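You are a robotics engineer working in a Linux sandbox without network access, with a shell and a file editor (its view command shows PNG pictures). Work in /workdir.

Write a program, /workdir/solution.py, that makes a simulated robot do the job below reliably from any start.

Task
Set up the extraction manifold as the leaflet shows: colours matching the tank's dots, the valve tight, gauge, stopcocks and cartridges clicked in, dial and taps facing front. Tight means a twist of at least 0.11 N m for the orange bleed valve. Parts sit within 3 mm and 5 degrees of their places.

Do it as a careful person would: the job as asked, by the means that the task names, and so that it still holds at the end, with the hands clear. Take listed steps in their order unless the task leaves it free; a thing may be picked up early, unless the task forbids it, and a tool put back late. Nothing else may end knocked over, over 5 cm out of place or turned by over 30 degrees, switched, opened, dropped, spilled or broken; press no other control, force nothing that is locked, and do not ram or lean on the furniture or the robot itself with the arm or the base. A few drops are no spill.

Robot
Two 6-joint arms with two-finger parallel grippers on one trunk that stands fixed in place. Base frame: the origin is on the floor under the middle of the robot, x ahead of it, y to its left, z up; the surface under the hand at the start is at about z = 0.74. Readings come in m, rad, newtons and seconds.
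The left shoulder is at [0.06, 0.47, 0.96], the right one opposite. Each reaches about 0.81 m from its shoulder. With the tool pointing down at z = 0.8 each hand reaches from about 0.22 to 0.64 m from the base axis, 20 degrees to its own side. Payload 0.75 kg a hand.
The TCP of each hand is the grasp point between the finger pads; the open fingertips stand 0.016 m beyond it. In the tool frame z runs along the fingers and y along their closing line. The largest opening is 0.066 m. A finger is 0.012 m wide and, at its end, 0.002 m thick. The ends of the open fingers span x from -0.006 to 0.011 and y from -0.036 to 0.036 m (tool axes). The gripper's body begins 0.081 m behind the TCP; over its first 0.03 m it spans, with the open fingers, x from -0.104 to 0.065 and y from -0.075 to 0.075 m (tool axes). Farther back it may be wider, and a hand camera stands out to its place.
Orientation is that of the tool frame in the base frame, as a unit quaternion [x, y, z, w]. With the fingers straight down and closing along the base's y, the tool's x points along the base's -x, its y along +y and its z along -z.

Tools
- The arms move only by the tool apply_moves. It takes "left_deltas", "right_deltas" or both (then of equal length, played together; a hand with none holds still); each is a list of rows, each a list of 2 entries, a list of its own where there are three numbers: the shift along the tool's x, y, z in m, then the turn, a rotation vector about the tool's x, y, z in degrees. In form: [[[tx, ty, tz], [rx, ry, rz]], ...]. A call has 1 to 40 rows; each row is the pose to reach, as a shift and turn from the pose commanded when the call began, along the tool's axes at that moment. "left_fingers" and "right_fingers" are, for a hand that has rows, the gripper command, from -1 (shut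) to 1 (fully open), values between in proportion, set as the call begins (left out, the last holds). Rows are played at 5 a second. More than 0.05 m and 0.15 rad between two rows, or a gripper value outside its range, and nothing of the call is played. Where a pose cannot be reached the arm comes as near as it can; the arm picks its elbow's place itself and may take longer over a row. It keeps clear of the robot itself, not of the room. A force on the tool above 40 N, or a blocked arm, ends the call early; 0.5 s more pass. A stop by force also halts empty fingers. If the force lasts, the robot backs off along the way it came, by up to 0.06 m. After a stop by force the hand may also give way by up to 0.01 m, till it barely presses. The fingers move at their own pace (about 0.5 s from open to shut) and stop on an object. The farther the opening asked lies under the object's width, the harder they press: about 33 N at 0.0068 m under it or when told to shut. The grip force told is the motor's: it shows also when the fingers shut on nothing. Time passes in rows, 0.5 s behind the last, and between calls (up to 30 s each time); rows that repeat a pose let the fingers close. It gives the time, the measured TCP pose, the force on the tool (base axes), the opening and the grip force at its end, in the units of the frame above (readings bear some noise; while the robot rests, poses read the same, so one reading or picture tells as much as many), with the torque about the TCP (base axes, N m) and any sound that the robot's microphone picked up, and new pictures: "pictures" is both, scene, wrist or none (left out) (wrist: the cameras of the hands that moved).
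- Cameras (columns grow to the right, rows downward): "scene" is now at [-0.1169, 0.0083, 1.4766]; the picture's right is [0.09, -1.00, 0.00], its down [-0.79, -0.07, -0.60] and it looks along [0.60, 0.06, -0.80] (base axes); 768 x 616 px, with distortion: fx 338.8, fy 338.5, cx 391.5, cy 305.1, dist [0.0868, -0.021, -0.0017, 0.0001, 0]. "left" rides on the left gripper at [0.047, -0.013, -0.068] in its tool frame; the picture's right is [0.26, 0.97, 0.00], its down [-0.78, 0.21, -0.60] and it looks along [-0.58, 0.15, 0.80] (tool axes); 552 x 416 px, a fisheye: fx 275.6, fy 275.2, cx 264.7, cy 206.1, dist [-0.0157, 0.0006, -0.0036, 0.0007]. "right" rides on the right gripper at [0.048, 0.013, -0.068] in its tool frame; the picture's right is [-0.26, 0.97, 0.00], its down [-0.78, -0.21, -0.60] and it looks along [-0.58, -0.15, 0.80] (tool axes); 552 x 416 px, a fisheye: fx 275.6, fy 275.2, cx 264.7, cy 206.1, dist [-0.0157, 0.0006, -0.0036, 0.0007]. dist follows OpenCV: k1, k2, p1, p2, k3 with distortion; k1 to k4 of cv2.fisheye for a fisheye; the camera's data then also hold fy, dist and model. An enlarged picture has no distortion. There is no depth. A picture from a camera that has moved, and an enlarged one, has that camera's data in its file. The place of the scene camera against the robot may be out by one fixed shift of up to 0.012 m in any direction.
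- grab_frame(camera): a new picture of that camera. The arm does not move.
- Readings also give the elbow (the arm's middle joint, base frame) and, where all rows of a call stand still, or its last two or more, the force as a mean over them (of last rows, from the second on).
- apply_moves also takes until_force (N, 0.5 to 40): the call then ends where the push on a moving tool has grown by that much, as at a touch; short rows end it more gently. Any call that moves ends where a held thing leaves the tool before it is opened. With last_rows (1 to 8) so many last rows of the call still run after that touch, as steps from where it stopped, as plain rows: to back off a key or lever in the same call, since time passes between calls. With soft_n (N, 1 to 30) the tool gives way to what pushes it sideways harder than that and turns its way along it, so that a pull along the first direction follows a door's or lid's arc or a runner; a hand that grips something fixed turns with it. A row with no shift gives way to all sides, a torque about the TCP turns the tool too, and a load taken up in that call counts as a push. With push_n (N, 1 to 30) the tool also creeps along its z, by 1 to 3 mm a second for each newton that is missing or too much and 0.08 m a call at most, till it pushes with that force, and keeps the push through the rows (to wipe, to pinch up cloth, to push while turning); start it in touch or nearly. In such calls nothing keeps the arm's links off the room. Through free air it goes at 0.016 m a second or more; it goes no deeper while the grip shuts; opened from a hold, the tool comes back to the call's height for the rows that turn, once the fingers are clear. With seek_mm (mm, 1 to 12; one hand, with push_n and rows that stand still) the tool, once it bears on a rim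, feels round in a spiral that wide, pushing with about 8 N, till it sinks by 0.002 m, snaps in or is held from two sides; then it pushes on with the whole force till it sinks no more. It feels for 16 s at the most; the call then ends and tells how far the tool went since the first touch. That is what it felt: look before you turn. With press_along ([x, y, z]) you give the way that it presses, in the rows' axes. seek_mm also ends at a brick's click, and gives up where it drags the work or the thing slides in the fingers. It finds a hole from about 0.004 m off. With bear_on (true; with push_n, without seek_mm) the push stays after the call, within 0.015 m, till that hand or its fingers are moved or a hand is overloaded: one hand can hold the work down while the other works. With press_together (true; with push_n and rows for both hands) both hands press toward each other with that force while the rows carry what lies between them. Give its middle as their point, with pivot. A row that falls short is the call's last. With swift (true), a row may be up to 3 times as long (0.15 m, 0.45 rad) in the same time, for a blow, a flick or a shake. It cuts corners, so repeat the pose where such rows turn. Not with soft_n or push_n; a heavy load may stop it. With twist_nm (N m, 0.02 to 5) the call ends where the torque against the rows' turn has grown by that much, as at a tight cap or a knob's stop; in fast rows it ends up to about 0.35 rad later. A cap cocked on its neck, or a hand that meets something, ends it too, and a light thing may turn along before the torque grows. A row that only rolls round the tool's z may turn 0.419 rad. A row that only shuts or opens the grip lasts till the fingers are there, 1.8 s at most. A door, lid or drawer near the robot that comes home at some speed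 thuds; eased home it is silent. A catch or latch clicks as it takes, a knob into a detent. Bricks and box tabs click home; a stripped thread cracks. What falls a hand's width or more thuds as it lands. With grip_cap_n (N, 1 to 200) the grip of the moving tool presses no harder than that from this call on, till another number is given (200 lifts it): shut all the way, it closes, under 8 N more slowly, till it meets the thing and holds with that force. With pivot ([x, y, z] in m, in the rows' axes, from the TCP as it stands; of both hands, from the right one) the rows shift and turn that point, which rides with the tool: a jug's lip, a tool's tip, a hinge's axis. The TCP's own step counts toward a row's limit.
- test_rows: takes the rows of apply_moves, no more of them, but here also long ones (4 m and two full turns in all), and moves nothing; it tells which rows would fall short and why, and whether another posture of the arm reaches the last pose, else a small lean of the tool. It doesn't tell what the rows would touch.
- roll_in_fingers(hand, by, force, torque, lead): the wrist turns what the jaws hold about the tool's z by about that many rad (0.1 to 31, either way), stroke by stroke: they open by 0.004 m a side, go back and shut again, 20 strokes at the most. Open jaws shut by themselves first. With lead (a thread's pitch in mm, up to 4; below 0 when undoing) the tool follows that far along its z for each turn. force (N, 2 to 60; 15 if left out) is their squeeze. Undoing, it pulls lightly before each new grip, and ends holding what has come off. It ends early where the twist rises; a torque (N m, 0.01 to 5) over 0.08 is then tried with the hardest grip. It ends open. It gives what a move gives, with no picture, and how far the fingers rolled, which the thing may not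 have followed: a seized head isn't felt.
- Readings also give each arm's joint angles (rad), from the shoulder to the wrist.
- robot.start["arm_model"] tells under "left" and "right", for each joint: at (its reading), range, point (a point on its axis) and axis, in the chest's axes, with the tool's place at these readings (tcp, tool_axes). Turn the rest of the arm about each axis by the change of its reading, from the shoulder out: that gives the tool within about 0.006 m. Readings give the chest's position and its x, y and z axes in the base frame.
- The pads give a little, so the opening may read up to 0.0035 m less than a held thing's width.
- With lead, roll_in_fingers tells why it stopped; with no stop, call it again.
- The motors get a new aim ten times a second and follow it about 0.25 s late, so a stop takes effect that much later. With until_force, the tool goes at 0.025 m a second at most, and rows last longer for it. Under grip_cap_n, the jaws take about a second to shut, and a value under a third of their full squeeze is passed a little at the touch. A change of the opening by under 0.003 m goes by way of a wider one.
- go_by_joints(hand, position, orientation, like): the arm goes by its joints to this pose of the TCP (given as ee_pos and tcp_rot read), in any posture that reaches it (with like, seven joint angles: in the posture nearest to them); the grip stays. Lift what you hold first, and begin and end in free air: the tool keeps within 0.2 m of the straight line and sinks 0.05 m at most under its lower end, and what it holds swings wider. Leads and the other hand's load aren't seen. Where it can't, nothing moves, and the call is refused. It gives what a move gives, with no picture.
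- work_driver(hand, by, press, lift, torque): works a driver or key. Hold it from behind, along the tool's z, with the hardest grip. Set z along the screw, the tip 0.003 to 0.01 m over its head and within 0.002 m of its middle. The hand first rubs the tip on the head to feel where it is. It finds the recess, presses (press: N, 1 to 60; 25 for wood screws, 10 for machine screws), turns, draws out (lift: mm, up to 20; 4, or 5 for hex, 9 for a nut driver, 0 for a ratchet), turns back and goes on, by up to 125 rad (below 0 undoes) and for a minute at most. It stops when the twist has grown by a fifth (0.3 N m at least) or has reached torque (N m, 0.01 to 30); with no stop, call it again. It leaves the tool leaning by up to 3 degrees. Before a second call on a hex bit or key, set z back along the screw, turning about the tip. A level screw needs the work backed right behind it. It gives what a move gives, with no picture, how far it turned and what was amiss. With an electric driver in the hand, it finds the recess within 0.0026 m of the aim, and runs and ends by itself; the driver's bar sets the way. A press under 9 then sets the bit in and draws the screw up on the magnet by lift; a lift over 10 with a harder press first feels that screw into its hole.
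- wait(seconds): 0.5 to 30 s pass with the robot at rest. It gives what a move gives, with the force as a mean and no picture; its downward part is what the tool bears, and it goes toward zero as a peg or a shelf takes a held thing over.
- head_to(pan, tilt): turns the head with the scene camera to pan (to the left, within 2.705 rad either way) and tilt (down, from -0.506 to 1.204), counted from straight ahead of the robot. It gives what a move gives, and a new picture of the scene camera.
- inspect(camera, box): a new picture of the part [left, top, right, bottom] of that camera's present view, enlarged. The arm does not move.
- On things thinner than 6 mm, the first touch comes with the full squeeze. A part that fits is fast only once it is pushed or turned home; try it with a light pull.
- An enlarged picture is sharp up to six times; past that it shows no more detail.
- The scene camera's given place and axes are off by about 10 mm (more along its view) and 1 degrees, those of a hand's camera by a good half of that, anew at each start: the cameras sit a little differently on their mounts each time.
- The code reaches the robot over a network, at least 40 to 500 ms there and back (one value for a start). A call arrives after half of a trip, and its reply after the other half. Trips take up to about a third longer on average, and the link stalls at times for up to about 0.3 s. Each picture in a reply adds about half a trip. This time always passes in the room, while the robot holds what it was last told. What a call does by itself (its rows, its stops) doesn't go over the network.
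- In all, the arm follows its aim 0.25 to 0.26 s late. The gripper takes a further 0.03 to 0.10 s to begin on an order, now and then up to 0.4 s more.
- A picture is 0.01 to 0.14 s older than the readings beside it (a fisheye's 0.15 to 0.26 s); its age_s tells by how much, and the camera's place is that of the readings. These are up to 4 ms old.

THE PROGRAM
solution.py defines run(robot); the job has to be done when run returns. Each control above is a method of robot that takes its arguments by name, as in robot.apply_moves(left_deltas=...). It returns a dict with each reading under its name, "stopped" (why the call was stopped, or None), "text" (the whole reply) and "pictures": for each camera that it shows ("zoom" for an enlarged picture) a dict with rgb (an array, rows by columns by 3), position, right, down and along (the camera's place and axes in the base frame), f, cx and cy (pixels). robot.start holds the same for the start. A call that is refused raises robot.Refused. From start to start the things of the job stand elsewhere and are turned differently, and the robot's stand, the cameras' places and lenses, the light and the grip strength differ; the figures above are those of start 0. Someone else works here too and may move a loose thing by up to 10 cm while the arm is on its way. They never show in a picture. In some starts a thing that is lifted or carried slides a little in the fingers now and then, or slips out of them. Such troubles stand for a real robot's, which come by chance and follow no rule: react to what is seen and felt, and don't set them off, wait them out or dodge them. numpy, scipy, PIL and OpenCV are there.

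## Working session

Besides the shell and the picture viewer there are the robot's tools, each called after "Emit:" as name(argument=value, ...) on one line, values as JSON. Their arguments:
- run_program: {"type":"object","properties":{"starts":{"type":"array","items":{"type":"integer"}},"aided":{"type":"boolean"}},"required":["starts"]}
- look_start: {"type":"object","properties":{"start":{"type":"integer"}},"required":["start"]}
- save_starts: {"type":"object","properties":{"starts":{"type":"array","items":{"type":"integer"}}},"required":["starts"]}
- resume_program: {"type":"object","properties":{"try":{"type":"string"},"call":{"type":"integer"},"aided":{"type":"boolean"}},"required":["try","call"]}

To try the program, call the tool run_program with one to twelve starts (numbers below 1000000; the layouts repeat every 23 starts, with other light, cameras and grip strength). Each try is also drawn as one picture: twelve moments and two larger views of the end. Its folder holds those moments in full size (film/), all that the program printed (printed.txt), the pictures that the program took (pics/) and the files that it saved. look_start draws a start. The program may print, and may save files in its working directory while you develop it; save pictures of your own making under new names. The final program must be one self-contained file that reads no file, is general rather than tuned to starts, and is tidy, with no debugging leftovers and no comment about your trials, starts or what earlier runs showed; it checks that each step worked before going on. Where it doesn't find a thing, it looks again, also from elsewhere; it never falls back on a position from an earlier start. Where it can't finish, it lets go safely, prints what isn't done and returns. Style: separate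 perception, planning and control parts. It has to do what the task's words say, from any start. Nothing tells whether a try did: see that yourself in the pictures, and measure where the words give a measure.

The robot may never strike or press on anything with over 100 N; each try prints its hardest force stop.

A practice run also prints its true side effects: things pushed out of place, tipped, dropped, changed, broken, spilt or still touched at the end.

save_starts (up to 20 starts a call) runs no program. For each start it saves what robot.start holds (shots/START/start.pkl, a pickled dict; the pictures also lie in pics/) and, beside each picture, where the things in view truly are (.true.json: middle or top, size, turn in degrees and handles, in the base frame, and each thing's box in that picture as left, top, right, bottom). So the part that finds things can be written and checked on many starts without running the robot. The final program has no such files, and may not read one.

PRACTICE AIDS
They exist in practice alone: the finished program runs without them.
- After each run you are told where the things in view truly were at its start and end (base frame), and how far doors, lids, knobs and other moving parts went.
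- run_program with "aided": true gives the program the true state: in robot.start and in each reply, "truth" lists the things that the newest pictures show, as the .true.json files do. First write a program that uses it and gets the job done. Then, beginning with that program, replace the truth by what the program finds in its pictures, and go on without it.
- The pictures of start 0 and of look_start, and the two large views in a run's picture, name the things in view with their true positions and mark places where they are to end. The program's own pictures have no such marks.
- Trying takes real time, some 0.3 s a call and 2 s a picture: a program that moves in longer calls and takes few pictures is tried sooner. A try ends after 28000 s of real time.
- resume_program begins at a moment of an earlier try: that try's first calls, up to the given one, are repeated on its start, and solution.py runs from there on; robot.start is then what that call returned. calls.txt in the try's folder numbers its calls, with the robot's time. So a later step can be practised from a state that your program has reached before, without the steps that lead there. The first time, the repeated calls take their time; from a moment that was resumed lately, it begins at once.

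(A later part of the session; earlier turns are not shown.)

```bash
cd /workdir; cat dev/src/c_things.py dev/src/d_fit.py
```

```text
# The things of the job. Each stands on the origin of its frame, with its front toward -x.

TABLE_TOP = 0.74
BOARD = 10 * MM
SEATS = {RED: 82, YELLOW: 41, GREEN: -41, BLUE: -82}
PORT_Y, PORT_TOP = 158, 51
TANK_FLOOR, RIM = 10, 111
RACK_TOP = 41
LID_SKIRT, LID_PLATE, LID_PORT = 7, 17, 24.3
STOPCOCK_TOP = 31
TUBE_ROW, CARTRIDGE_ROW, FITTING_ROW, STOPCOCK_ROW = 89.5, 29.5, -30, -89
COLUMNS = (81, 27, -27, -81)


def tank_shape():
    s = Shape()
    s.box((-55, 55), (-181, 181), (0, 6), WHITE, TOP_EDGES)
    s.box((-44, 44), (-109, 109), (6, TANK_FLOOR), UNKNOWN, NO_EDGES)
    for k in (-1, 1):
        s.box((-18.6, 18.6), (k * 115, k * 178.6), (6, 38.5), WHITE, TOP_EDGES)
        s.post(0, k * PORT_Y, (38.5, PORT_TOP), 8.4, BRASS, 4.6)
        s.box((k * 44.1, k * 49.9), (-115, 115), (RIM - 0.1, RIM), MINT, TOP_EDGES)
        s.box((-49.9, 49.9), (k * 109.2, k * 115), (RIM - 0.1, RIM), MINT, TOP_EDGES)
        s.box((k * 44, k * 50), (-115, 115), (6, RIM), GLASS)
        s.box((-50, 50), (k * 109, k * 115), (6, RIM), GLASS)
    s.rod((18, -PORT_Y, 22), (42, -PORT_Y, 22), 4, BRASS, traced=NO_EDGES)
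    for colour, y in SEATS.items():
        s.rod((-50.3, y, 95), (-50.5, y, 95), 8.9, colour, traced=TOP_EDGES)
    return s.done()


def tray_shape():
    s = Shape()
    s.box((-128, 116), (-115, 115), (-10, 0), GREY, TOP_EDGES)
    s.box((-121, -110), (-45, 45), (0, 0.1), WHITE, TOP_EDGES)
    for y in COLUMNS:
        s.post(TUBE_ROW, y, (0, 28), 13, GREY, 8.6, TOP_EDGES)
        s.post(CARTRIDGE_ROW, y, (0, 28), 13, GREY, 8.6, TOP_EDGES)
        s.post(STOPCOCK_ROW, y, (0, 7), 7, GREY, 3.4, TOP_EDGES)
    for y in (-54, 54):
        s.post(FITTING_ROW, y, (0, 11), 8.5, GREY, 4.6, TOP_EDGES)
    return s.done()


def mat_shape():
    s = Shape()
    s.box((-165, 165), (-125, 125), (-10, 0), GREY, TOP_EDGES)
    return s.done()


def table_shape():
    s = Shape()
    s.box((-200, 1100), (-900, 900), (-40, 0), TABLE, NO_EDGES)
    return s.done()


def rack_shape(_):
    s = Shape()
    s.box((-41, 41), (-106, 106), (0, 3), WHITE, TOP_EDGES)
    s.box((-22, 22), (-106, 106), (RACK_TOP - 3, RACK_TOP), WHITE, TOP_EDGES)
    for k in (-1, 1):
        s.box((-20, 20), (k * 100, k * 103), (3, RACK_TOP - 3), UNKNOWN, NO_EDGES)
    for y in SEATS.values():
        s.post(0, y, (RACK_TOP, RACK_TOP + 0.05), 8.8, HOLE, traced=TOP_EDGES)
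        s.post(0, y, (3, 11), 11.5, UNKNOWN, traced=NO_EDGES)
    s.post(0, 0, (3, RACK_TOP - 3), 4, UNKNOWN, traced=NO_EDGES)
    s.post(0, 0, (RACK_TOP, 88), 7.7, BLACK)
    return s.done()


def lid_shape(_):
    s = Shape()
    s.box((-43, 43), (-108, 108), (0, LID_SKIRT), UNKNOWN, NO_EDGES)
    s.box((-53, 53), (-118, 118), (LID_SKIRT, LID_PLATE), WHITE, TOP_EDGES)
    for colour, y in SEATS.items():
        s.post(0, y, (LID_PLATE, LID_PLATE + 0.2), 13.5, colour, traced=TOP_EDGES)
        s.post(0, y, (LID_PLATE, LID_PORT), 6, WHITE, 3)
    s.post(0, 0, (LID_PLATE, 26), 7.8, BLACK)
    s.post(0, 0, (26, 45), 10.8, BLACK)
    return s.done()


def tube_shape(colour):
    s = Shape()
    s.post(0, 0, (0, 75), 7.95, GLASS)
    s.post(0, 0, (52.5, 67), 8, colour, 7)
    return s.done()


def stopcock_shape(colour):
    s = Shape()
    s.post(0, 0, (0, 7), 2.5, colour)
    s.post(0, 0, (7, STOPCOCK_TOP), 6, colour, 3.1)
    s.rod((-7.8, 0, 15.4), (6.7, 0, 15.4), 3.8, WHITE)
    s.box((-15, -7.8), (-1.3, 1.3), (9.7, 21.1), WHITE)
    return s.done()


def cartridge_shape(colour):
    s = Shape()
    s.post(0, 0, (0, 9), 2.5, WHITE)
    s.post(0, 0, (9, 30), 7.7, WHITE)
    s.post(0, 0, (30, 70.4), 7.7, UNKNOWN, traced=NO_EDGES)
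    s.post(0, 0, (46.3, 66.2), 7.85, colour)
    s.post(0, 0, (70.4, 72), 10.3, colour, 6.6)
    return s.done()


def gauge_shape(_):
    s = Shape()
    s.post(0, 0, (0, 11), 4, BRASS)
    s.post(0, 0, (11, 19), 6.5, BRASS)
    s.rod((9, 0, 39), (-10, 0, 39), 21, BLACK)
    s.rod((-10, 0, 39), (-10.05, 0, 39), 18.6, WHITE, traced=TOP_EDGES)
    return s.done()


def valve_shape(_):
    s = Shape()
    s.post(0, 0, (0, 11), 4, BRASS)
    s.post(0, 0, (11, 17.5), 6.5, BRASS)
    s.post(0, 0, (17.5, 30), 12.8, ORANGE)
    return s.done()


# The hand, in the tool's frame. A finger's frame lies at its side of the opening.

FINGERTIP = np.array([3.5, 0, 16]) * MM
WIDEST = 66 * MM


def finger_shape(side):
    sections = [(16, (-1.5, 8.5), (-0.1, 1.4)), (-25, (-17, 16.4), (4.2, 19.8)), (-40, (-23.5, 21), (5.7, 25.5)),
                (-48, (-28, 30), (6.5, 28)), (-72, (-28, 30), (7, 28))]
    s = Shape()
    for k, (front, back) in enumerate(zip(sections, sections[1:])):
        s.block([(xs[i], side * ys[j], z) for i in (0, 1) for j in (0, 1) for z, xs, ys in (back, front)],
                ROBOT, NO_EDGES if k else ALL_EDGES)
    return s.done()


def palm_shape(side):
    s = Shape()
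    s.box((-24, 26), (-77, 77), (-99, -72), ROBOT, NO_EDGES)
    s.box((-40, 18), (-45, 45), (-135, -85), ROBOT, NO_EDGES)
    s.box((-114, -40), (-23, 23), (-136, -95), ROBOT, NO_EDGES)
    s.box((26, 66), (side * 1, -side * 27), (-92, -68), GLASS)
    s.rod((0, 0, -135), (0, 0, -225), 40, ROBOT, traced=NO_EDGES)
    return s.done()


def limb_shape(length):
    s = Shape()
    s.post(0, 0, (-30, length), 45, ROBOT, traced=NO_EDGES)
    return s.done()
# ======================================================================================
# Perception: fitting shapes to pictures
# ======================================================================================


def ramp(value, low, high):
    return np.clip((value - low) / (high - low), 0, 1)


def paint_scores(rgb):
    """How much each pixel (0 to 1) looks like each paint; the paint is the last index."""
    hsv = cv2.cvtColor(np.ascontiguousarray(rgb, np.float32), cv2.COLOR_RGB2HSV)
    hue, sat, val = hsv[..., 0], hsv[..., 1], hsv[..., 2]

    def hue_near(middle, sure, possible):
        return ramp(np.abs((hue - middle + 180) % 360 - 180), possible, sure)

    lit = ramp(val, 0.10, 0.18)
    out = np.empty(hue.shape + (15,), np.float32)
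    out[..., UNKNOWN] = out[..., HOLE] = out[..., GLASS] = 1
    out[..., RED] = hue_near(356, 11, 19) * ramp(sat, 0.3, 0.5) * lit
    out[..., ORANGE] = hue_near(21, 8, 15) * ramp(sat, 0.35, 0.55) * lit
    out[..., YELLOW] = hue_near(46, 9, 16) * ramp(sat, 0.3, 0.5) * lit
    out[..., BRASS] = hue_near(42, 13, 22) * ramp(sat, 0.3, 0.5) * ramp(val, 0.06, 0.14)
    out[..., GREEN] = hue_near(135, 20, 33) * ramp(sat, 0.25, 0.45) * lit
    out[..., BLUE] = hue_near(223, 10, 18) * ramp(sat, 0.48, 0.64) * lit
    out[..., WHITE] = ramp(sat, 0.32, 0.2) * ramp(val, 0.35, 0.6)
    out[..., BLACK] = out[..., ROBOT] = ramp(val, 0.42, 0.24) * ramp(sat * val, 0.14, 0.07)
    out[..., GREY] = ramp(sat, 0.32, 0.2) * ramp(val, 0.68, 0.55) * ramp(val, 0.08, 0.16)
    out[..., MINT] = hue_near(140, 40, 65) * ramp(sat, 0.02, 0.07) * ramp(sat, 0.4, 0.28) * ramp(val, 0.35, 0.5)
    out[..., TABLE] = hue_near(209, 14, 25) * ramp(sat, 0.12, 0.22) * ramp(sat, 0.68, 0.55)
    return out


def spread(shift, turn):
    """A pose's covariance from the deviations of its shift (mm) and its turn (degrees), each one number or three."""
    return np.diag(np.r_[np.broadcast_to(shift, 3) * MM, np.broadcast_to(turn, 3) * DEG] ** 2)


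class Frame:
    """A pose that rides on a parent. A thing is a frame with a shape."""

    def __init__(self, local=None, parent=None, shape=None):
        self.state = np.eye(4) if local is None else local.copy()
        self.parent, self.shape = parent, shape

    @property
    def local(self):
        return self.state

    @property
    def world(self):
        return self.local if self.parent is None else self.parent.world @ self.local

    def line(self):
        """This frame and all that it rides on."""
        return [self] + (self.parent.line() if self.parent else [])

    def rides_on(self, other):
        return other in self.line()

    def nudge(self, step):
        self.state = nudged(self.state, step)

    def gain(self):
        """The frame's shift and turn, in its own axes, for each number of a nudge."""
        return np.eye(6)


class Joints(Frame):
    """The tool's pose by an arm's joint readings. What is unsure here are the readings' offsets."""

    def __init__(self, chain, parent):
        super().__init__(parent=parent)
        self.chain, self.state, self.angles, self._known = chain, np.zeros(6), np.zeros(6), (None, None)

    @property
    def local(self):
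        q = self.angles + self.state
        if not np.array_equal(q, self._known[0]):
            self._known = q, self.chain.forward(q)
        return self._known[1]

    def nudge(self, step):
        self.state = self.state + step

    def gain(self):
        return np.kron(np.eye(2), self.local[:3, :3].T) @ self.chain.jacobian(self.angles + self.state)


class Belief:
    """How unsure the frames are, all together: one covariance with six rows for each."""

    def __init__(self):
        self.frames, self.cov = [], np.zeros((0, 0))

    def rows(self, frames):
        return np.concatenate([6 * self.frames.index(f) + np.arange(6) for f in frames])

    def doubt(self, frame, cov, keep=0.0):
        """Keep this share of what is known of the frame's error, and add a new one."""
        if frame not in self.frames:
            self.frames.append(frame)
            self.cov = np.pad(self.cov, (0, 6))
        rows = self.rows([frame])
        self.cov[rows] *= keep
        self.cov[:, rows] *= keep
        self.cov[np.ix_(rows, rows)] += cov

    def _sway(self, carrier, place):
        """How a place that rides on the carrier moves, in its own axes, with each of the unsure numbers."""
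        out = np.zeros((6, len(self.cov)))
        for frame in carrier.line() if carrier else []:
            if frame in self.frames:
                D = inv(place) @ frame.world
                R = D[:3, :3]
                out[:, self.rows([frame])] = np.block([[R, skew(D[:3, 3]) @ R], [np.zeros((3, 3)), R]]) @ frame.gain()
        return out

    def between(self, frame, other, place):
        """The covariance of a place on the frame as seen from the other frame."""
        sway = self._sway(frame, place) - self._sway(other, place)
        return sway @ self.cov @ sway.T

    def attach(self, frame, parent):
        """Let the frame ride on another parent from now on, without moving it."""
        place = frame.world
        change = np.eye(len(self.cov))
        change[self.rows([frame])] = self._sway(frame, place) - self._sway(parent, place)
        self.cov = change @ self.cov @ change.T
        frame.state, frame.parent = (inv(parent.world) @ place if parent else place), parent

    def learn(self, frames, step, cov):
        """These frames were nudged by the step and are now as sure as cov says; let the others follow."""
        rows = self.rows(frames)
        before = self.cov[np.ix_(rows, rows)]
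        gain = np.linalg.solve(before, self.cov[rows]).T
        for frame, follow in zip(self.frames, (gain @ step).reshape(-1, 6)):
            if frame not in frames:
                frame.nudge(follow)
        self.cov = self.cov - gain @ (before - cov) @ gain.T
        self.cov = (self.cov + self.cov.T) / 2

    def observe(self, frame, other, place, wanted, noise):
        """Learn that a place on the frame lies as wanted, seen from the other frame, within the noise."""
        sway = self._sway(frame, place) - self._sway(other, place)
        gain = self.cov @ sway.T @ np.linalg.inv(sway @ self.cov @ sway.T + noise)
        for each, step in zip(self.frames, (gain @ step_between(place, wanted)).reshape(-1, 6)):
            each.nudge(step)
        self.cov = self.cov - gain @ sway @ self.cov
        self.cov = (self.cov + self.cov.T) / 2


class View:
    """An enlarged picture (these have no distortion) and the frame of the camera that took it."""

    def __init__(self, picture, camera):
        self.image = picture['rgb'].astype(np.float32) / 255
        self.f, self.centre = picture['f'], np.array([picture['cx'], picture['cy']]) - 0.5
        self.size = np.array(self.image.shape[1::-1])
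        self.camera = camera
        self._blurred, self._scores = {}, {}

    def project(self, points):
        p = apply(inv(self.camera.world), points)
        return self.centre + self.f * p[..., :2] / np.maximum(p[..., 2:], 1e-6)

    def rays(self, pixels):
        p = (np.asarray(pixels, float) - self.centre) / self.f
        return unit(np.concatenate([p, np.ones(p.shape[:-1] + (1,))], -1)) @ self.camera.world[:3, :3].T

    def at_height(self, pixels, z):
        eye, rays = self.camera.world[:3, 3], self.rays(pixels)
        return eye + rays * (z - eye[2]) / rays[..., 2:]

    def holds(self, pixels, margin=0):
        return ((pixels >= margin) & (pixels <= self.size - 1 - margin)).all(-1)

    def colours(self, pixels, blur):
        blur = round(blur * 2) / 2
        if blur not in self._blurred:
            self._blurred[blur] = cv2.GaussianBlur(self.image, (0, 0), max(blur, 0.6))
        if pixels is None:
            return self._blurred[blur]
        return cv2.remap(self._blurred[blur], pixels.astype(np.float32), None, cv2.INTER_LINEAR,
                         borderMode=cv2.BORDER_REPLICATE)

    def paints_within(self, radius):
        """Coarse maps of where each paint is near, followed by maps of where something else is near."""
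        cell = max(1, round(radius / 2))
        fine = max(1, min(cell, 2))
        if fine not in self._scores:
            self._scores[fine] = paint_scores(cv2.resize(self.colours(None, 0.6), None, fx=1 / fine, fy=1 / fine,
                                                         interpolation=cv2.INTER_AREA))
        scores = np.dstack([self._scores[fine], 1 - self._scores[fine]])
        scores = cv2.dilate(scores, np.ones((math.ceil(cell / fine),) * 2, np.uint8))
        scores = cv2.resize(scores, None, fx=fine / cell, fy=fine / cell, interpolation=cv2.INTER_NEAREST_EXACT)
        scores = cv2.GaussianBlur(cv2.dilate(scores, np.ones((3, 3), np.uint8)), (3, 3), 0)
        return cell, np.pad(scores, ((1, 1), (1, 1), (0, 0)), constant_values=0.2)

    def cast(self, things, pixels):
        """Distance, paint and index of the thing that each pixel should show."""
        eye, rays = self.camera.world[:3, 3], self.rays(pixels)
        depth, paint, owner = np.full(len(rays), np.inf), np.full(len(rays), UNKNOWN), np.full(len(rays), -1)
        for k, thing in enumerate(things):
            T = inv(thing.world)
            own_eye, own_rays = apply(T, eye), rays @ T[:3, :3].T
            way = thing.shape.middle - own_eye
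            near = np.flatnonzero(way @ way - np.maximum(own_rays @ way, 0) ** 2 < thing.shape.reach ** 2)
            if len(near):
                t, p = thing.shape.cast(own_eye, own_rays[near])
                front = t < depth[near]
                near = near[front]
                depth[near], paint[near], owner[near] = t[front], p[front], k
        return depth, paint, owner


class Edges:
    """The edge points of some things that a view should show, with the paints at their two sides."""

    def __init__(self, view, targets, things, spacing=9):
        self.view, self.targets = view, targets
        C = view.camera.world
        eye = C[:3, 3]
        found = []
        for k, thing in enumerate(targets):
            T = thing.world
            own, along = thing.shape.outline(apply(inv(T), eye), spacing / view.f)
            found.append(np.column_stack([own, apply(T, own), along @ T[:3, :3].T, np.full(len(own), k)]))
        found = np.vstack(found)
        index = np.flatnonzero(((found[:, 3:6] - eye) @ C[:3, 2] > 0.02) & view.holds(view.project(found[:, 3:6]), 4))
        own, points, along, owner = np.hsplit(found[index], [3, 6, 9])
        pixels = view.project(points)
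        normals = unit(view.project(points + along * 1e-5) - pixels)[:, ::-1] * [1, -1]
        distance = np.linalg.norm(points - eye, axis=1)
        gap = np.clip(0.35 * MM * view.f / distance, 1.5, 4)[:, None]
        depth, paint, _ = view.cast(things, np.vstack([pixels, pixels + gap * normals, pixels - gap * normals]))
        depth, paint = depth.reshape(3, -1), paint.reshape(3, -1)
        clear = (depth[0] > distance - 0.4 * MM) & (depth[1:].min(0) > distance - 2 * MM - 6 * gap[:, 0] * distance / view.f)
        keep = clear & (paint[1] != paint[2]) & ~np.isin(paint[1:], VAGUE).all(0)
        self.index, self.own, self.owner = index[keep], own[keep], owner[keep, 0].astype(int)
        self.points, self.pixels, self.normals = points[keep], pixels[keep], normals[keep]
        self.paints, self.scale = paint[1:, keep], view.f / distance[keep]

    def __len__(self):
        return len(self.points)

    def search(self, reach):
        """Look along the normals, so many pixels far, for the three likeliest edges at each point."""
        step = max(0.7, reach / 14)
        side = max(2, round(2.1 / step))
        n = math.ceil(reach / step) + side
        line = self.pixels[:, None] + self.normals[:, None] * (np.arange(-n, n + 1) * step)[None, :, None]
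        across = self.normals[:, None, ::-1] * [1.5, -1.5]
        rgb = sum(self.view.colours(line + s * across, 0.6 * step) for s in (-1, 0, 1)) / 3
        change = np.linalg.norm(rgb[:, 2:] - rgb[:, :-2], axis=2)
        level = rgb[:, 1:-1].max(2)
        scores, rows = paint_scores(rgb), np.arange(len(self))
        first, second = scores[rows, :, self.paints[0]], scores[rows, :, self.paints[1]]
        vague = np.isin(self.paints, VAGUE)[..., None]
        first, second = np.where(vague[0], 1 - 0.8 * second, first), np.where(vague[1], 1 - 0.8 * first, second)
        before, here, after = (change[:, side - 1 + k:change.shape[1] - side + 1 + k] for k in (-1, 0, 1))
        worth = (ramp(here / (0.15 + level[:, side - 1:level.shape[1] - side + 1]), 0.02, 0.2)
                 * (0.03 + first[:, 2 * side:]) * (0.15 + second[:, :-2 * side])
                 * (here > before) * (here >= after) * self.view.holds(line[:, side:-side], 2))
        worth = worth * np.sqrt(here / (here.max(1, keepdims=True) + 1e-6))
        best = np.argsort(-worth, axis=1)[:, :3]
        before, here, after, self.worth = (np.take_along_axis(v, best, 1) for v in (before, here, after, worth))
        fine = np.clip(0.5 * (before - after) / np.minimum(before - 2 * here + after, -1e-9), -0.5, 0.5)
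        self.offsets = (best - (n - side) + fine) * step

    def likeness(self, places, radius):
        """For each set of places of the points: how many find their two paints within the radius."""
        cell, maps = self.view.paints_within(radius)
        vague = np.isin(self.paints, VAGUE)
        wanted = np.where(vague, self.paints[::-1] + 15, self.paints)
        found = 1
        for side, sign in enumerate((1, -1)):
            at = ((places + sign * 0.8 * radius * self.normals + 0.5) / cell + 1).astype(np.int32)
            found = found * maps[np.clip(at[..., 1], 0, maps.shape[0] - 1), np.clip(at[..., 0], 0, maps.shape[1] - 1), wanted[side]]
        return found.sum(-1)

    def slopes(self, frames, way=None):
        """How far each point moves along its normal (or another way in the picture) for a step of each frame."""
        C = self.view.camera.world
        p = apply(inv(C), self.points)
        way = self.normals if way is None else np.broadcast_to(way, self.normals.shape)
        pull = np.column_stack([way, -(way * p[:, :2]).sum(1) / p[:, 2]])
        pull = (pull * self.view.f / p[:, 2:]) @ C[:3, :3].T
        columns = []
        for frame in frames:
            T = frame.world
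            sign = np.array([t.rides_on(frame) for t in self.targets], float)[self.owner] - self.view.camera.rides_on(frame)
            own = pull @ T[:3, :3]
            columns.append(sign[:, None] * np.hstack([own, np.cross(apply(inv(T), self.points), own)]) @ frame.gain())
        return np.hstack(columns)


class Fit:
    """Moves the unsure frames until the shapes' edges lie on the edges in the pictures. Ends with keep or undo.

    A sighting is a view and the things to trace in it; any of the things given besides may hide them.
    """

    ALIKE = 5.0

    def __init__(self, belief, sightings, things):
        self.belief, self.sightings, self.things = belief, sightings, things
        carriers = {f for view, targets in sightings for end in [view.camera] + targets for f in end.line()}
        self.frames = [f for f in belief.frames if f in carriers]
        self.before = [f.state for f in self.frames]
        rows = belief.rows(self.frames)
        self.cov = belief.cov[np.ix_(rows, rows)]
        self.prior = self.info = np.linalg.inv(self.cov)
        self.step, self.edges = np.zeros(len(rows)), []

    def _trace(self, spacing):
        return [e for e in (Edges(view, targets, self.things, spacing) for view, targets in self.sightings) if len(e) > 3]

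    def _nudge(self, step):
        self.step = self.step + step
        for frame, own in zip(self.frames, step.reshape(-1, 6)):
            frame.nudge(own)

    def hunt(self, tries=1000):
        """A rough search through all that the belief allows, for when the edges may be far off."""
        edges = self._trace(14)
        if not edges:
            return self
        root = np.linalg.cholesky(self.cov)
        slopes = [np.stack([e.slopes(self.frames, way) for way in np.eye(2)], 1) @ root for e in edges]
        flat = np.concatenate(slopes).reshape(-1, len(root))
        sizes, ways = np.linalg.eigh(flat.T @ flat / len(flat))
        ways = ways[:, sizes > min(0.25, 0.5 * sizes[-1])]
        slopes = [s @ ways for s in slopes]
        ranges = [math.sqrt(np.median((s ** 2).sum((1, 2)))) for s in slopes]
        rng, best, width = np.random.default_rng(0), np.zeros((1, ways.shape[1])), 1.0
        while width * max(ranges) > 5:
            draws = best[rng.integers(len(best), size=tries)] + width * rng.normal(size=(tries, best.shape[1]))
            draws = np.vstack([best, draws])
            score = -0.0015 * len(flat) * (draws ** 2).sum(1)
            for e, s, r in zip(edges, slopes, ranges):
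                places = e.pixels + (draws @ s.reshape(-1, best.shape[1]).T).reshape(len(draws), -1, 2)
                score = score + e.likeness(places, max(3.0, 0.3 * width * r))
            best = draws[np.argsort(-score)[:12]]
            width, tries = width * 0.55, 400
        self._nudge(root @ ways @ best[0])
        return self

    def run(self, reaches=(14, 9, 5, 4)):
        """One round for each reach: how many pixels an edge may lie from where it is expected."""
        for reach in reaches:
            self.edges = self._trace(9)
            if self.edges:
                self._round(reach)
        return self

    def _round(self, reach):
        for e in self.edges:
            e.search(reach)
        J = np.vstack([e.slopes(self.frames) for e in self.edges])
        offsets, worth, scale = (np.concatenate([getattr(e, n) for e in self.edges]) for n in ('offsets', 'worth', 'scale'))
        noise = np.hypot(max(0.45, reach / 20), 0.1 * MM * scale)
        step = np.zeros(len(self.step))
        for share in (0.6, 0.4, 0.25, 0.15, 0.1, 0.05, 0, 0):
            width = np.hypot(share * reach, 1.5 * noise)
            near = worth * np.exp(-0.5 * ((offsets - (J @ step)[:, None]) / width[:, None]) ** 2)
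            total = near.sum(1)
            weight = total / (total + 0.12) / (self.ALIKE * (noise ** 2 + (0.2 * share * reach) ** 2))
            aim = (near * offsets).sum(1) / (total + 1e-12)
            self.info = self.prior + J.T @ (J * weight[:, None])
            step = np.linalg.solve(self.info, J.T @ (weight * aim) - self.prior @ self.step)
        self._nudge(step)
        for e, t in zip(self.edges, np.split(total, np.cumsum([len(e) for e in self.edges])[:-1])):
            e.matched = t > 0.12

    def support(self, thing, view=None):
        """The share of the thing's expected edge points that were found, and how many were expected."""
        found = [e.matched[e.owner == e.targets.index(thing)] for e in self.edges
                 if view in (None, e.view) and thing in e.targets]
        found = np.concatenate(found) if found else np.zeros(0)
        return float(found.sum() / max(len(found), 1)), len(found)

    def surprise(self):
        """By how many deviations the frames had to move."""
        return math.sqrt(self.step @ self.prior @ self.step)

    def keep(self):
        self.belief.learn(self.frames, self.step, np.linalg.inv(self.info))

    def undo(self):
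        for frame, state in zip(self.frames, self.before):
            frame.state = state
```

```bash
cd /workdir; cat dev/src/e_world.py dev/src/f_eyes.py dev/src/h_hand.py dev/x2.py dev/lib.py dev/fric4.py solution.py
```

```text
# ======================================================================================
# Perception: what is where
# ======================================================================================

SIDES = {'left': 1, 'right': -1}


def camera_pose(picture):
    axes = np.column_stack([picture['right'], picture['down'], picture['along']])
    return pose(picture['position'], Rotation.from_matrix(axes).as_matrix())


def tool_pose(reply, side):
    return pose(reply[f'{side}_ee_pos'], Rotation.from_quat(reply[f'{side}_tcp_rot']).as_matrix())


class Arm:
    """Where an arm truly is: its readings, their offsets, and a slack that changes as it moves."""

    SLACK = spread(0.8, 0.22)
    JITTER = spread(0.1, 0.04)

    def __init__(self, side, start, belief):
        self.side, self.belief = side, belief
        self.chain = Chain(start['arm_model'][side], np.array(start['chest position']))
        self.base = Frame()
        self.joints = Joints(self.chain, self.base)
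        self.tool = Frame(parent=self.joints, shape=palm_shape(SIDES[side]))
        self.camera = Frame(inv(tool_pose(start, side)) @ camera_pose(start['pictures'][side]), self.tool)
        self.fingers = [Frame(parent=self.tool, shape=finger_shape(k)) for k in (-1, 1)]
        self.limbs = [Frame(parent=self.base, shape=limb_shape(300)) for _ in range(2)]
        self.body = self.fingers + [self.tool] + self.limbs
        belief.doubt(self.base, spread(3, 0.1))
        belief.doubt(self.joints, np.diag(np.array([1.0, 1.0, 1.3, 2.2, 2.2, 2.2]) * DEG) ** 2)
        belief.doubt(self.tool, self.SLACK)
        belief.doubt(self.camera, spread(3.5, 0.6))
        self.width = WIDEST
        self.read(start)

    @property
    def angles(self):
        return self.joints.angles

    def read(self, reply):
        q = np.array(reply[f'{self.side}_joint angles'])[Chain.USED]
        reading = tool_pose(reply, self.side)
        for _ in range(2):
            T = self.chain.forward(q)
            weights = np.r_[[1 / (0.1 * MM)] * 3, [1 / (0.04 * DEG)] * 3]
            miss = np.r_[reading[:3, 3] - T[:3, 3], rotvec(reading[:3, :3] @ T[:3, :3].T)] * weights
            J = self.chain.jacobian(q) * weights[:, None]
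            q = q + np.linalg.solve(J.T @ J + np.eye(6) / (0.1 * DEG) ** 2, J.T @ miss)
        travel = norm((q - self.angles) * [1, 1, 1, 0.5, 0.7, 0.3])
        if travel > 3e-4:
            keep = math.exp(-travel / 0.8)
            self.tool.state = nudged(np.eye(4), keep * step_between(np.eye(4), self.tool.state))
            self.belief.doubt(self.tool, (1 - keep ** 2) * self.SLACK + self.JITTER, keep)
        self.joints.angles, self.width = q, reply[f'{self.side}_gripper_width']
        for k, finger in zip((-1, 1), self.fingers):
            finger.state = pose((0, k * self.width / 2, 0))
        points = self.chain.links(q + self.joints.state)[0]
        for limb, a, b in zip(self.limbs, points[1:], points[2:]):
            limb.state = pose(a, frame_along(b - a))

    def angles_for(self, T):
        """The joint readings at which the tool truly has this pose (or each of a stack of poses)."""
        return self.chain.inverse(inv(self.base.world) @ T @ inv(self.tool.local)) - self.joints.state

    def pose_at(self, q):
        return self.base.world @ self.chain.forward(q + self.joints.state) @ self.tool.local


class Eyes:
    """Takes enlarged pictures of places."""

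    def __init__(self, link, cameras):
        self.link, self.cameras = link, cameras
        self.lenses = dict(link.robot.start['pictures'])

    def pixels(self, name, points):
        """Where points lie in a camera's whole picture."""
        lens, p = self.lenses[name], apply(inv(self.cameras[name].world), points)
        off = np.maximum(np.hypot(p[:, 0], p[:, 1]), 1e-9)
        angle, k = np.arctan2(off, p[:, 2]), lens['dist']
        if lens['model'] == 'fisheye':
            out = angle * (1 + k[0] * angle ** 2 + k[1] * angle ** 4)
        else:
            out = np.tan(np.minimum(angle, 1.05))
            out = out * (1 + k[0] * out ** 2 + k[1] * out ** 4)
        return [lens['cx'], lens['cy']] + lens['f'] * p[:, :2] * (out / off)[:, None]

    def zoom(self, name, points, margin=8 * MM):
        """A view that holds the points, or None where they are not in the camera's picture."""
        camera, lens = self.cameras[name], self.lenses[name]
        size = np.array(lens['rgb'].shape[1::-1])
        pixels = self.pixels(name, points)
        pad = lens['f'] * margin / np.linalg.norm(points - camera.world[:3, 3], axis=1).min()
        low, high = np.maximum(pixels.min(0) - pad, 0), np.minimum(pixels.max(0) + pad, size)
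        if (high - low < 4).any():
            return None
        half = np.maximum((high - low) / 2, size.min() / 12)
        middle = np.clip((low + high) / 2, half, size - half)
        box = [int(v) for v in np.r_[middle - half, middle + half]]
        return View(self.link.call('inspect', camera=name, box=box)['pictures']['zoom'], camera)


# ======================================================================================
# Control
# ======================================================================================


class Hand:
    """Moves one arm. A joint follows its command only once that leads it by more than a band of friction."""

    ROW_SHIFT, ROW_TURN = 0.04, 0.13
    STILL = np.array([0.6, 0.7, 0.9, 1.8, 1.6, 3.0]) * 1e-3

    def __init__(self, link, arm):
        self.link, self.arm, self.side, self.chain = link, arm, arm.side, arm.chain
        self.command, self.known = arm.angles.copy(), False
        self.learnt = np.zeros((2, 6))
        self.opening = WIDEST

    def band(self, q):
        """The least and the greatest lead at which each joint rests."""
        points, _, tool = self.chain.links(q)
        lever = math.hypot(*(0.3 * points[2] + 0.5 * points[3] + 0.2 * tool[:3, 3] - points[1])[:2])
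        return self.learnt + 1e-3 * np.array([[-2.6, -10 - 85 * lever, -12.5, -1.8, -4.8, -2.5],
                                              [2.6, -2.5, -0.5, 1.8, 2.2, 2.5]])

    def anchor(self):
        """Give the arm a command that is known exactly, where it stands. For free air only."""
        self.learnt[:] = 0
        self.command = self.arm.angles + self.band(self.arm.angles).mean(0)
        T = self.chain.forward(self.command)
        self.link.call('go_by_joints', hand=self.side, position=T[:3, 3].tolist(),
                       orientation=Rotation.from_matrix(T[:3, :3]).as_quat().tolist(),
                       like=np.insert(self.command, 2, 0.0).tolist())
        self.known = True

    def play(self, commands, **options):
        """One call through these joint commands."""
        origin = self.chain.forward(self.command)
        steps = [step_between(origin, self.chain.forward(q)) for q in commands]
        rows = [[step[:3].tolist(), (step[3:] / DEG).tolist()] for step in steps]
        reply = self.link.call('apply_moves', **{f'{self.side}_deltas': rows}, **options)
        self.command = commands[-1].copy()
        if reply['stopped'] or 'push_n' in options:
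            self.command = self.arm.angles + np.clip(self.command - self.arm.angles, *self.band(self.arm.angles))
            self.known = False
        return reply

    def rows_through(self, aims, pace=1.0):
        """Joint commands, one for each row, that go through the aims."""
        commands = [self.command]
        for aim in aims:
            count = 1
            while True:
                rows = np.linspace(commands[-1], aim, count + 1)
                poses = [self.chain.forward(row) for row in rows]
                size = max(max(norm(s[:3]) / self.ROW_SHIFT, norm(s[3:]) / self.ROW_TURN)
                           for s in map(step_between, poses, poses[1:])) / pace
                if size <= 1:
                    break
                count = max(count + 1, math.ceil(count * size))
            commands += list(rows[1:])
        return commands[1:]

    def follow(self, path, pace=1.0, rest=0, free=True, **options):
        """Take the joint readings through the path. In free air, learn from where they come to rest."""
        aims, q = [], self.arm.angles
        for goal in path:
            way = np.sign(goal - q) * (np.abs(goal - q) > self.STILL)
            low, high = self.band(goal)
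            aims.append(goal + (low + high) / 2 + way * (high - low) / 2)
            q = goal
        commands = self.rows_through(aims, pace)
        commands += commands[-1:] * rest
        for k in range(0, len(commands), 24):
            reply = self.play(commands[k:k + 24], **options)
            if reply['stopped']:
                return reply
        if free:
            miss = np.clip(q - self.arm.angles, -0.02, 0.02)
            self.learnt += miss * np.where(way == 0, 0.25, np.where(way == [[-1], [1]], 0.4, 0.15))
        return reply

    def line(self, T, spacing=12 * MM):
        """Joint angles along the straight way from the tool's pose to this one."""
        here = self.arm.tool.world
        step = step_between(here, T)
        count = max(1, math.ceil(max(norm(step[:3]) / spacing, norm(step[3:]) / 0.1)))
        return self.arm.angles_for(np.array([nudged(here, step * k / count) for k in range(1, count + 1)]))

    def grip(self, opening, **options):
        self.opening = opening
        share = float(np.clip(2 * opening / WIDEST - 1, -1, 1))
        return self.play([self.command] * 3, **{f'{self.side}_fingers': share}, **options)
exec(open('/workdir/dev/lib.py').read())
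class Link:
    def __init__(s,robot): s.robot=robot; s.arms=[]; s.reply=robot.start; s.truth=robot.start.get('truth'); s.n=0; s.trace=[]
    def call(s,name,**kw):
        r=getattr(s.robot,name)(**kw); s.reply=r; s.n+=1
        for a in s.arms:
            if a.side+'_ee_pos' in r: a.read(r)
        if r.get('truth'): s.truth=r['truth']
        return r
MAKE={'rack':rack_shape,'lid':lid_shape,'tube':tube_shape,'stopcock':stopcock_shape,'cartridge':cartridge_shape,'gauge':gauge_shape,'valve':valve_shape}
def log(*a):
    with open('log.txt','a') as f: print(*a,file=f)
class X:
    def __init__(s,robot,state=None):
        s.link=Link(robot); s.shots=0; s.views=[]
        if state:
            d=pickle.load(open(state,'rb')); s.__dict__.update(d)
        else:
            s.b=Belief(); s.arms={h:Arm(h,robot.start,s.b) for h in SIDES}
            s.cam=Frame(camera_pose(robot.start['pictures']['scene'])); s.b.doubt(s.cam,spread((7,7,12),0.7)); s.T={}
        s.link.arms=list(s.arms.values())
        s.h={h:Hand(s.link,a) for h,a in s.arms.items()}
        if state:
            for h in s.h: s.h[h].command,s.h[h].opening,s.h[h].learnt,s.h[h].known=d['hand'][h]
        else: s.lenses=dict(robot.start['pictures'])
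        s.eyes=Eyes.__new__(Eyes); s.eyes.link=s.link; s.eyes.cameras={'scene':s.cam,**{h:a.camera for h,a in s.arms.items()}}; s.eyes.lenses=s.lenses
    def dump(s,name):
        import dill_like
        dill_like.dump(dict(b=s.b,arms=s.arms,cam=s.cam,T=s.T,lenses=s.lenses,hand={h:(x.command,x.opening,x.learnt,x.known) for h,x in s.h.items()}),name)
        log('DUMP',name,'call',s.link.n)
    def things(s): return list(s.T.values())+[f for a in s.arms.values() for f in a.body]
    def add(s,name,shape,T,cov): f=Frame(T,None,shape); f.name=name; s.T[name]=f; s.b.doubt(f,cov); return f
    def from_truth(s):
        for t in s.link.truth:
            w=t['name'].split(); kind=w[-1]; col={v:k for k,v in COLOURS.items()}.get(w[0]); sh=MAKE[kind](col)
            name=kind if col is None else w[0]+' '+kind
            R=rot_z((t['yaw']+90)*DEG)@rot_y(-t['tilt']*DEG*(t['tilt']>20))
            s.add(name,sh,pose(np.array(t['centre'])-R@sh.middle,R),spread(1.5,(1,1,1.5) if t['tilt']==0 else 4))
        c=np.mean([s.T[n+' tube'].world[:3,3] for n in COLOURS.values()],0); R=s.T['red tube'].world[:3,:3]
        o=c-R@[TUBE_ROW*MM,0,0]; o[2]=0.75
        s.add('tray',tray_shape(),pose(o,R),spread((2,2,.2),(.1,.1,1)))
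        s.add('table',table_shape(),pose([0,0,TABLE_TOP]),spread(.01,.01))
        s.add('tank',tank_shape(),pose([o[0]+0.02,o[1]+0.325,TABLE_TOP]),spread((10,10,.2),(.1,.1,3)))
    def study(s,targets,cams,aim=None,margin=8*MM,tag='',keep=True):
        targets=[s.T[t] if isinstance(t,str) else t for t in targets]
        if aim is None: aim=np.vstack([apply(t.world,t.shape.hull) for t in targets])
        sight=[]
        for c in cams:
            v=s.eyes.zoom(c,aim,margin)
            if v: sight.append((v,targets+(s.arms[c].fingers if c!='scene' else [])))
        t0=time.time(); f=Fit(s.b,sight,s.things()).hunt().run()
        for v,tg in sight:
            cv2.imwrite('v%03d_%s.jpg'%(s.shots,tag.replace(' ','_')),draw(v,tg,s.things(),f)); s.shots+=1
            s.views.append(dict(image=(v.image*255).round().astype(np.uint8),f=v.f,centre=v.centre,cam=v.camera.world,things={n:t.world for n,t in s.T.items()},targets=[getattr(t,'name',None) for t in tg],tag=tag,body={h:[b.world for b in a.body] for h,a in s.arms.items()}))
        log('study',s.shots-1,tag,cams,*[getattr(t,'name','f')+' %.2f/%d'%f.support(t) for t in sight[0][1][:4]],'surprise %.1f'%f.surprise(),'%.1fs'%(time.time()-t0))
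        f.keep() if keep else f.undo()
        return f
    def go(s,h,T,**kw):
        if not s.h[h].known: s.h[h].anchor()
        q=s.arms[h].angles_for(T); assert s.arms[h].chain.room(q)>0,(h,q); return s.h[h].follow([q],**kw)
    def line(s,h,T,**kw):
        Q=s.h[h].line(T); assert (s.arms[h].chain.room(Q)>0).all(),Q; return s.h[h].follow(list(Q),**kw)
    def settle(s,h,Tf,n=5,tol=0.6*MM):
        e=[]
        for i in range(n+1):
            T=Tf() if callable(Tf) else Tf; a=s.arms[h]
            d=step_between(a.tool.world,T); e.append('%.1f/%.1f'%(norm(d[:3])/MM,norm(d[3:])/DEG))
            if i==n or (norm(d[:3])<tol and norm(d[3:])<0.4*DEG): break
            q0=a.angles; c0=s.h[h].command; s.h[h].follow([a.angles_for(T)])
            s.link.trace.append((h,q0,c0,a.angles,s.h[h].command))
        log('settle',h,*e)
    def look(s,h,p,dist,heading,lean):
        R=leaning(heading,lean); C=s.arms[h].camera.local
        s.go(h,pose(np.array(p)-R@(C[:3,3]+unit([-0.12,0,1])*dist),R),rest=1)
    def park(s,h): s.go(h,pose([0.27,0.42*SIDES[h],1.03],leaning(0,0.15)))
    def grasp_pose(s,heading,lean,height,depth):
        R=leaning(heading,lean); return pose(np.array([0,0,height*MM])-R@(FINGERTIP-[0,0,depth*MM]),R)
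    def say(s,tag,h):
        r=s.link.reply; log(tag,'stop',r['stopped'],'F',r.get(h+'_ft_force'),'w',r.get(h+'_gripper_width'),'g',r.get(h+'_grasp_force'),'tq',r.get(h+'_wrist_torque'),'|',[l for l in r['text'].split('\n') if not re.match(r'(left|right)[_ ]|t:|chest|head|truth',l)][:4])
    def save(s): pickle.dump((s.views,s.link.trace),open('views.pkl','wb'))
import re
import glob,os,sys,pickle,time,json
_src=''.join(open(f).read() for f in sorted(glob.glob('/workdir/dev/src/*.py')))
open('/tmp/_lib_all.py','w').write(_src)
exec(compile(_src,'/tmp/_lib_all.py','exec'))
sys.path.insert(0,'/workdir/dev')
from mont import mont
np.set_printoptions(suppress=True,linewidth=170,precision=4)
def campose(p): return pose(p['position'],Rotation.from_matrix(np.array([p['right'],p['down'],p['along']]).T).as_matrix())
def rpose(r,s): return pose(r[s+'_ee_pos'],Rotation.from_quat(r[s+'_tcp_rot']).as_matrix())
def d6(v): return np.r_[v[:3]/MM,v[3:]/DEG].round(2)
def draw(view,targets,things,fit=None,s=1,spacing=5):
    im=np.ascontiguousarray((view.image[:,:,::-1]*255).astype(np.uint8))
    if s!=1: im=cv2.resize(im,None,fx=s,fy=s,interpolation=cv2.INTER_CUBIC)
    e=None
    if fit is not None:
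        for x in fit.edges:
            if x.view is view: e=x
    if e is None: e=Edges(view,targets,things,spacing); ok=np.ones(len(e),bool)
    else: ok=e.matched
    px=e.pixels
    if len(e): 
        for k,t in enumerate(e.targets):
            m=e.owner==k; px[m]=view.project(apply(t.world,e.own[m]))
    for p,o in zip(px,ok):
        cv2.circle(im,tuple((((p+0.5)*s-0.5)*16).round().astype(int)),18,(255,0,255) if o else (255,255,0),-1,cv2.LINE_AA,4)
    return im
sys_path=__import__('sys').path.insert(0,'/workdir/dev')
from x2 import *
d=pickle.load(open('/workdir/dev/s0_cal.pkl','rb')); D=pickle.load(open('runs/011_start0/fric.pkl','rb')); a=d['arms']['right']; tank=d['T']['tank']; M=a.camera.local; ch=a.chain
b=Belief(); cam=Frame(); out=[]; prev=None
for c,r,p,r2 in D:
    a.read(r); cam.state=a.camera.world.copy(); b.doubt(cam,spread(2,.4)); v=View(p,cam)
    for k in range(2): f=Fit(b,[(v,[tank])],[tank]+a.body); (f.hunt() if k==0 else f).run()
    Tv=cam.state@inv(M); Tv=inv(a.base.world)@Tv
    P=lambda T:np.r_[apply(T,[0,0,0.06]),rotvec(T[:3,:3]@ch.forward(D[0][0])[:3,:3].T)]*1000
    out.append([P(Tv),P(tool_pose(r,'right')),P(tool_pose(r2,'right')),P(ch.forward(np.array(r['right_joint angles'])[Chain.USED])),P(campose(p)@inv(M))])
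out=np.array(out); out-=out[:1].mean(0)
f=lambda v:' '.join('%5.1f'%x for x in v)
for i,o in enumerate(out): print('%2d'%i,'vis',f(o[0]),'| read',f(o[1]),'| joints',f(o[3][:3]),'| cam',f(o[4][:3]))
for k,n in enumerate(('read','read2','joints','cam')): print(n,f((out[:,k+1]-out[:,0]).std(0)))
import sys; sys.path.insert(0,'/workdir/dev')
from x2 import *
def run(robot):
    x=X(robot,'/workdir/dev/s0_cal.pkl'); D=[]; rng=np.random.default_rng(1)
    try:
        h='right'; a=x.arms[h]; H=x.h[h]
        x.go(h,pose([0.47,-0.10,0.86],leaning(0.3,0.2))+0) 
        H.anchor(); c0=H.command.copy()
        aim=apply(x.T['tank'].world,[[0,-PORT_Y*MM,0.045]])
        for i in range(36):
            c=c0.copy()
            if 6<=i<14: c=c0+rng.normal(size=6)*1e-4
            if 14<=i<22: c[1]+=0.018*(-1)**i
            if i>=22: c[4]+=0.002*(i-21 if i<28 else 34-i)
            r=H.play([c]); v=x.eyes.zoom(h,aim,0.04); p=x.link.reply['pictures']['zoom']
            D.append((c,{k:v for k,v in r.items() if k.startswith(h)},p,{k:v for k,v in x.link.reply.items() if k.startswith(h)}))
    finally: pickle.dump(D,open('fric.pkl','wb'))
```

View /workdir/start0/pics/000_scene.png

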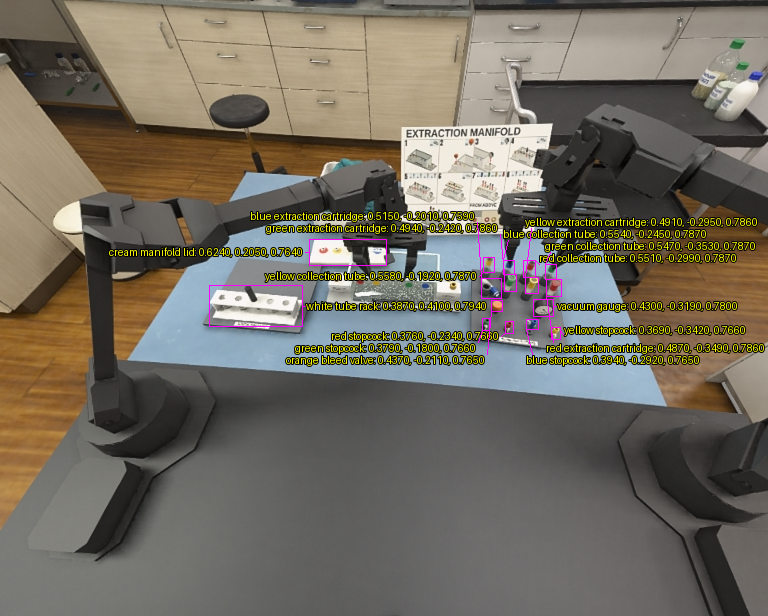

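```bash
cd /workdir; sed -i "s/P(tool_pose(r2,'right'))/P(tool_pose(r,'right'))/" dev/fric4.py; python dev/fric4.py
```

```text
 0 vis   0.0   0.0   0.0   0.0   0.0   0.0 | read   0.0   0.0   0.0   0.0   0.0   0.0 | joints   0.0   0.0   0.0 | cam   0.0   0.0   0.0
 1 vis  -0.1   0.0   0.0   0.2   0.3  -0.2 | read  -0.1   0.0   0.1  -0.2  -0.2   2.3 | joints   0.0   0.0   0.0 | cam  -0.1  -0.0  -0.0
 2 vis  -0.1   0.0   0.1   0.5   0.6  -0.6 | read  -0.1   0.0   0.1  -0.2  -0.2   2.3 | joints   0.0   0.0   0.0 | cam  -0.1   0.0   0.1
 3 vis  -0.1   0.0  -0.0   0.2   0.7  -0.3 | read  -0.2   0.0   0.1  -0.2  -0.2   2.3 | joints   0.1   0.1   0.6 | cam  -0.2   0.0   0.1
 4 vis  -0.2   0.0   0.1   0.7   0.6  -0.4 | read  -0.2   0.0   0.2  -0.2  -0.2   2.3 | joints   0.1   0.1   0.6 | cam  -0.2   0.0   0.1
 5 vis  -0.2   0.1   0.1   0.6   0.6  -0.4 | read  -0.2   0.1   0.2  -0.2  -0.2   2.3 | joints   0.4  -0.2   0.6 | cam  -0.3   0.0   0.2
 6 vis  -0.3   0.1   0.2   0.2   0.7  -0.1 | read  -0.3   0.1   0.3  -0.2  -0.2   2.3 | joints   0.4  -0.2   0.6 | cam  -0.3   0.1   0.2
 7 vis  -0.3   0.1   0.3   0.4   0.7  -0.2 | read  -0.3   0.1   0.4  -0.2  -0.2   2.3 | joints   0.4  -0.2   0.6 | cam  -0.3   0.1   0.3
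 8 vis  -0.3   0.1   0.3  -0.1   0.3   0.1 | read  -0.3   0.1   0.4  -0.2  -0.2   2.3 | joints   0.4  -0.2   0.6 | cam  -0.4   0.1   0.4
 9 vis  -0.3   0.2   0.5   0.3  -0.7   0.7 | read  -0.2  -0.1   0.6  -0.2  -0.2   2.3 | joints   0.4  -0.2   0.6 | cam  -0.3   0.1   0.5
10 vis  -0.2   0.1   0.6   0.1  -0.8   0.7 | read  -0.2  -0.2   0.6  -0.2  -0.2   2.3 | joints   0.4  -0.2   0.6 | cam  -0.2   0.0   0.9
11 vis  -0.1   0.1   0.7   0.4  -0.7   0.4 | read  -0.1  -0.2   0.7  -0.2  -0.2   2.3 | joints   0.1  -0.6   0.5 | cam  -0.1   0.0   1.0
12 vis  -0.1   0.1   0.8   0.6  -1.0   0.4 | read  -0.1  -0.2   0.9  -0.2  -0.2   2.3 | joints   0.1  -0.6   0.5 | cam  -0.1   0.0   1.1
13 vis  -0.1   0.0   0.9   0.5  -1.0   0.5 | read  -0.1  -0.3   0.9  -0.2  -0.2   2.3 | joints   0.1  -0.6   0.5 | cam  -0.1  -0.1   1.1
14 vis  -0.6   0.3   0.6   2.4   2.5  -0.6 | read  -0.5   0.0   0.8   1.8   0.3   2.2 | joints  -0.9   0.4   0.4 | cam  -0.8  -0.1   0.9
15 vis  -1.1   0.1   0.6   1.0   3.2  -0.3 | read  -0.9   0.0   0.6   1.8   0.3   2.2 | joints  -0.7  -0.1  -0.1 | cam  -0.6   0.4  -0.1
16 vis  -0.9   0.7  -0.4   3.8   1.2  -0.0 | read  -0.9   0.3  -0.1   3.7   0.6   2.4 | joints  -0.6   0.1  -0.1 | cam  -0.9   0.5  -0.2
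17 vis  -1.5   0.2  -0.7   2.6   3.4  -0.1 | read  -1.6  -0.2  -0.6   3.4   2.6   2.4 | joints  -1.3   0.1  -0.2 | cam  -1.6  -0.1  -0.5
18 vis  -1.6  -0.0  -0.5   1.9   3.8  -1.3 | read  -1.4  -0.2  -0.4   1.4   2.2   2.2 | joints  -1.7  -0.3  -0.3 | cam  -1.5  -0.2  -0.2
19 vis  -1.2   0.2   1.5   1.4   3.7  -1.3 | read  -1.2   0.1   1.6   1.3   4.2   0.3 | joints  -1.1   0.1   1.7 | cam   0.1   1.6   2.2
20 vis   0.6   0.5   1.2   6.8  -0.9  -1.7 | read   1.0   0.4   1.4   6.5  -3.2   0.9 | joints   1.3   0.4   1.7 | cam   0.8  -0.2   1.6
21 vis   0.6  -0.3   0.8   3.7   0.0  -2.0 | read   0.7  -0.2   0.9   4.0  -1.6   2.7 | joints   0.4  -0.5   1.0 | cam   0.4  -0.6   1.0
22 vis  -0.6  -1.0   0.8   1.2   4.2  -1.5 | read  -0.5  -1.2   0.9   1.4   2.2   2.2 | joints  -0.1  -1.9   0.8 | cam  -0.8  -1.3   1.1
23 vis  -0.5  -1.0   1.1   1.7   5.1  -2.2 | read  -0.4  -1.1   1.1   1.7   2.3   0.2 | joints   0.1  -1.8   1.4 | cam  -0.6  -1.3   1.3
24 vis  -0.4  -1.1   1.1   2.0   6.1  -2.9 | read  -0.3  -1.2   1.2   1.7   2.3   0.2 | joints   0.1  -1.8   1.4 | cam  -0.6  -1.3   1.4
25 vis  -1.0  -1.7   0.4   0.1   6.5  -1.7 | read  -0.9  -1.8   0.5  -0.6   3.9   0.1 | joints  -0.9  -2.8   0.1 | cam  -1.2  -2.0   0.7
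26 vis  -1.2  -1.9  -0.3   0.1   7.1  -2.6 | read  -1.0  -2.1   0.2  -0.6   3.9   0.1 | joints  -0.7  -2.6  -0.4 | cam  -1.2  -2.3   0.1
27 vis  -2.6  -2.6  -0.6  -1.7  11.6  -3.4 | read  -2.8  -2.8  -0.4  -1.9  11.8   0.2 | joints  -2.4  -3.3  -1.0 | cam  -2.6  -2.9  -0.3
28 vis  -2.4  -2.5  -0.4  -1.3  12.4  -3.8 | read  -2.7  -2.8  -0.2  -1.9  11.8   0.2 | joints  -2.1  -3.0  -0.7 | cam  -2.5  -2.7  -0.1
29 vis  -2.3  -2.5  -0.2  -1.8  11.3  -4.3 | read  -2.5  -2.8  -0.0  -1.4   9.9  -1.8 | joints  -2.1  -3.0  -0.7 | cam  -2.4  -2.7   0.0
30 vis  -2.1  -2.6  -0.0  -2.2  10.8  -3.4 | read  -2.0  -2.8  -0.0  -3.5   9.5  -0.1 | joints  -1.5  -3.1   0.5 | cam  -2.2  -2.9   0.3
31 vis  -1.2  -1.8   1.1  -0.0   8.5  -4.0 | read  -1.1  -2.0   1.2  -0.9   5.9   0.1 | joints  -0.9  -2.5   1.7 | cam  -1.1  -1.8   1.6
32 vis  -0.7  -1.6   1.8  -0.0   5.4  -2.7 | read  -0.6  -1.6   2.0  -0.6   3.9   0.1 | joints  -0.4  -2.4   1.2 | cam  -0.6  -1.7   2.0
33 vis  -0.5  -1.4   1.9   0.7   6.2  -3.4 | read  -0.6  -1.4   2.1  -0.6   3.9   0.1 | joints  -0.2  -2.2   1.6 | cam  -0.6  -1.5   2.1
34 vis  -0.4  -1.2   2.2   1.2   5.1  -2.8 | read  -0.4  -1.3   2.3  -0.6   3.9   0.1 | joints  -0.2  -2.2   1.6 | cam  -0.5  -1.5   2.6
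35 vis   1.0   0.9   3.7   7.1   0.5  -2.3 | read   1.3   0.6   3.7   6.4  -1.0  -1.4 | joints   1.7   0.0   3.6 | cam   1.4   0.5   4.1
read   0.1   0.1   0.1   0.5   1.2   0.9
read2   0.1   0.1   0.1   0.5   1.2   0.9
joints   0.3   0.3   0.4   0.8   1.1   0.8
cam   0.3   0.3   0.2   1.2   1.0   0.5
```

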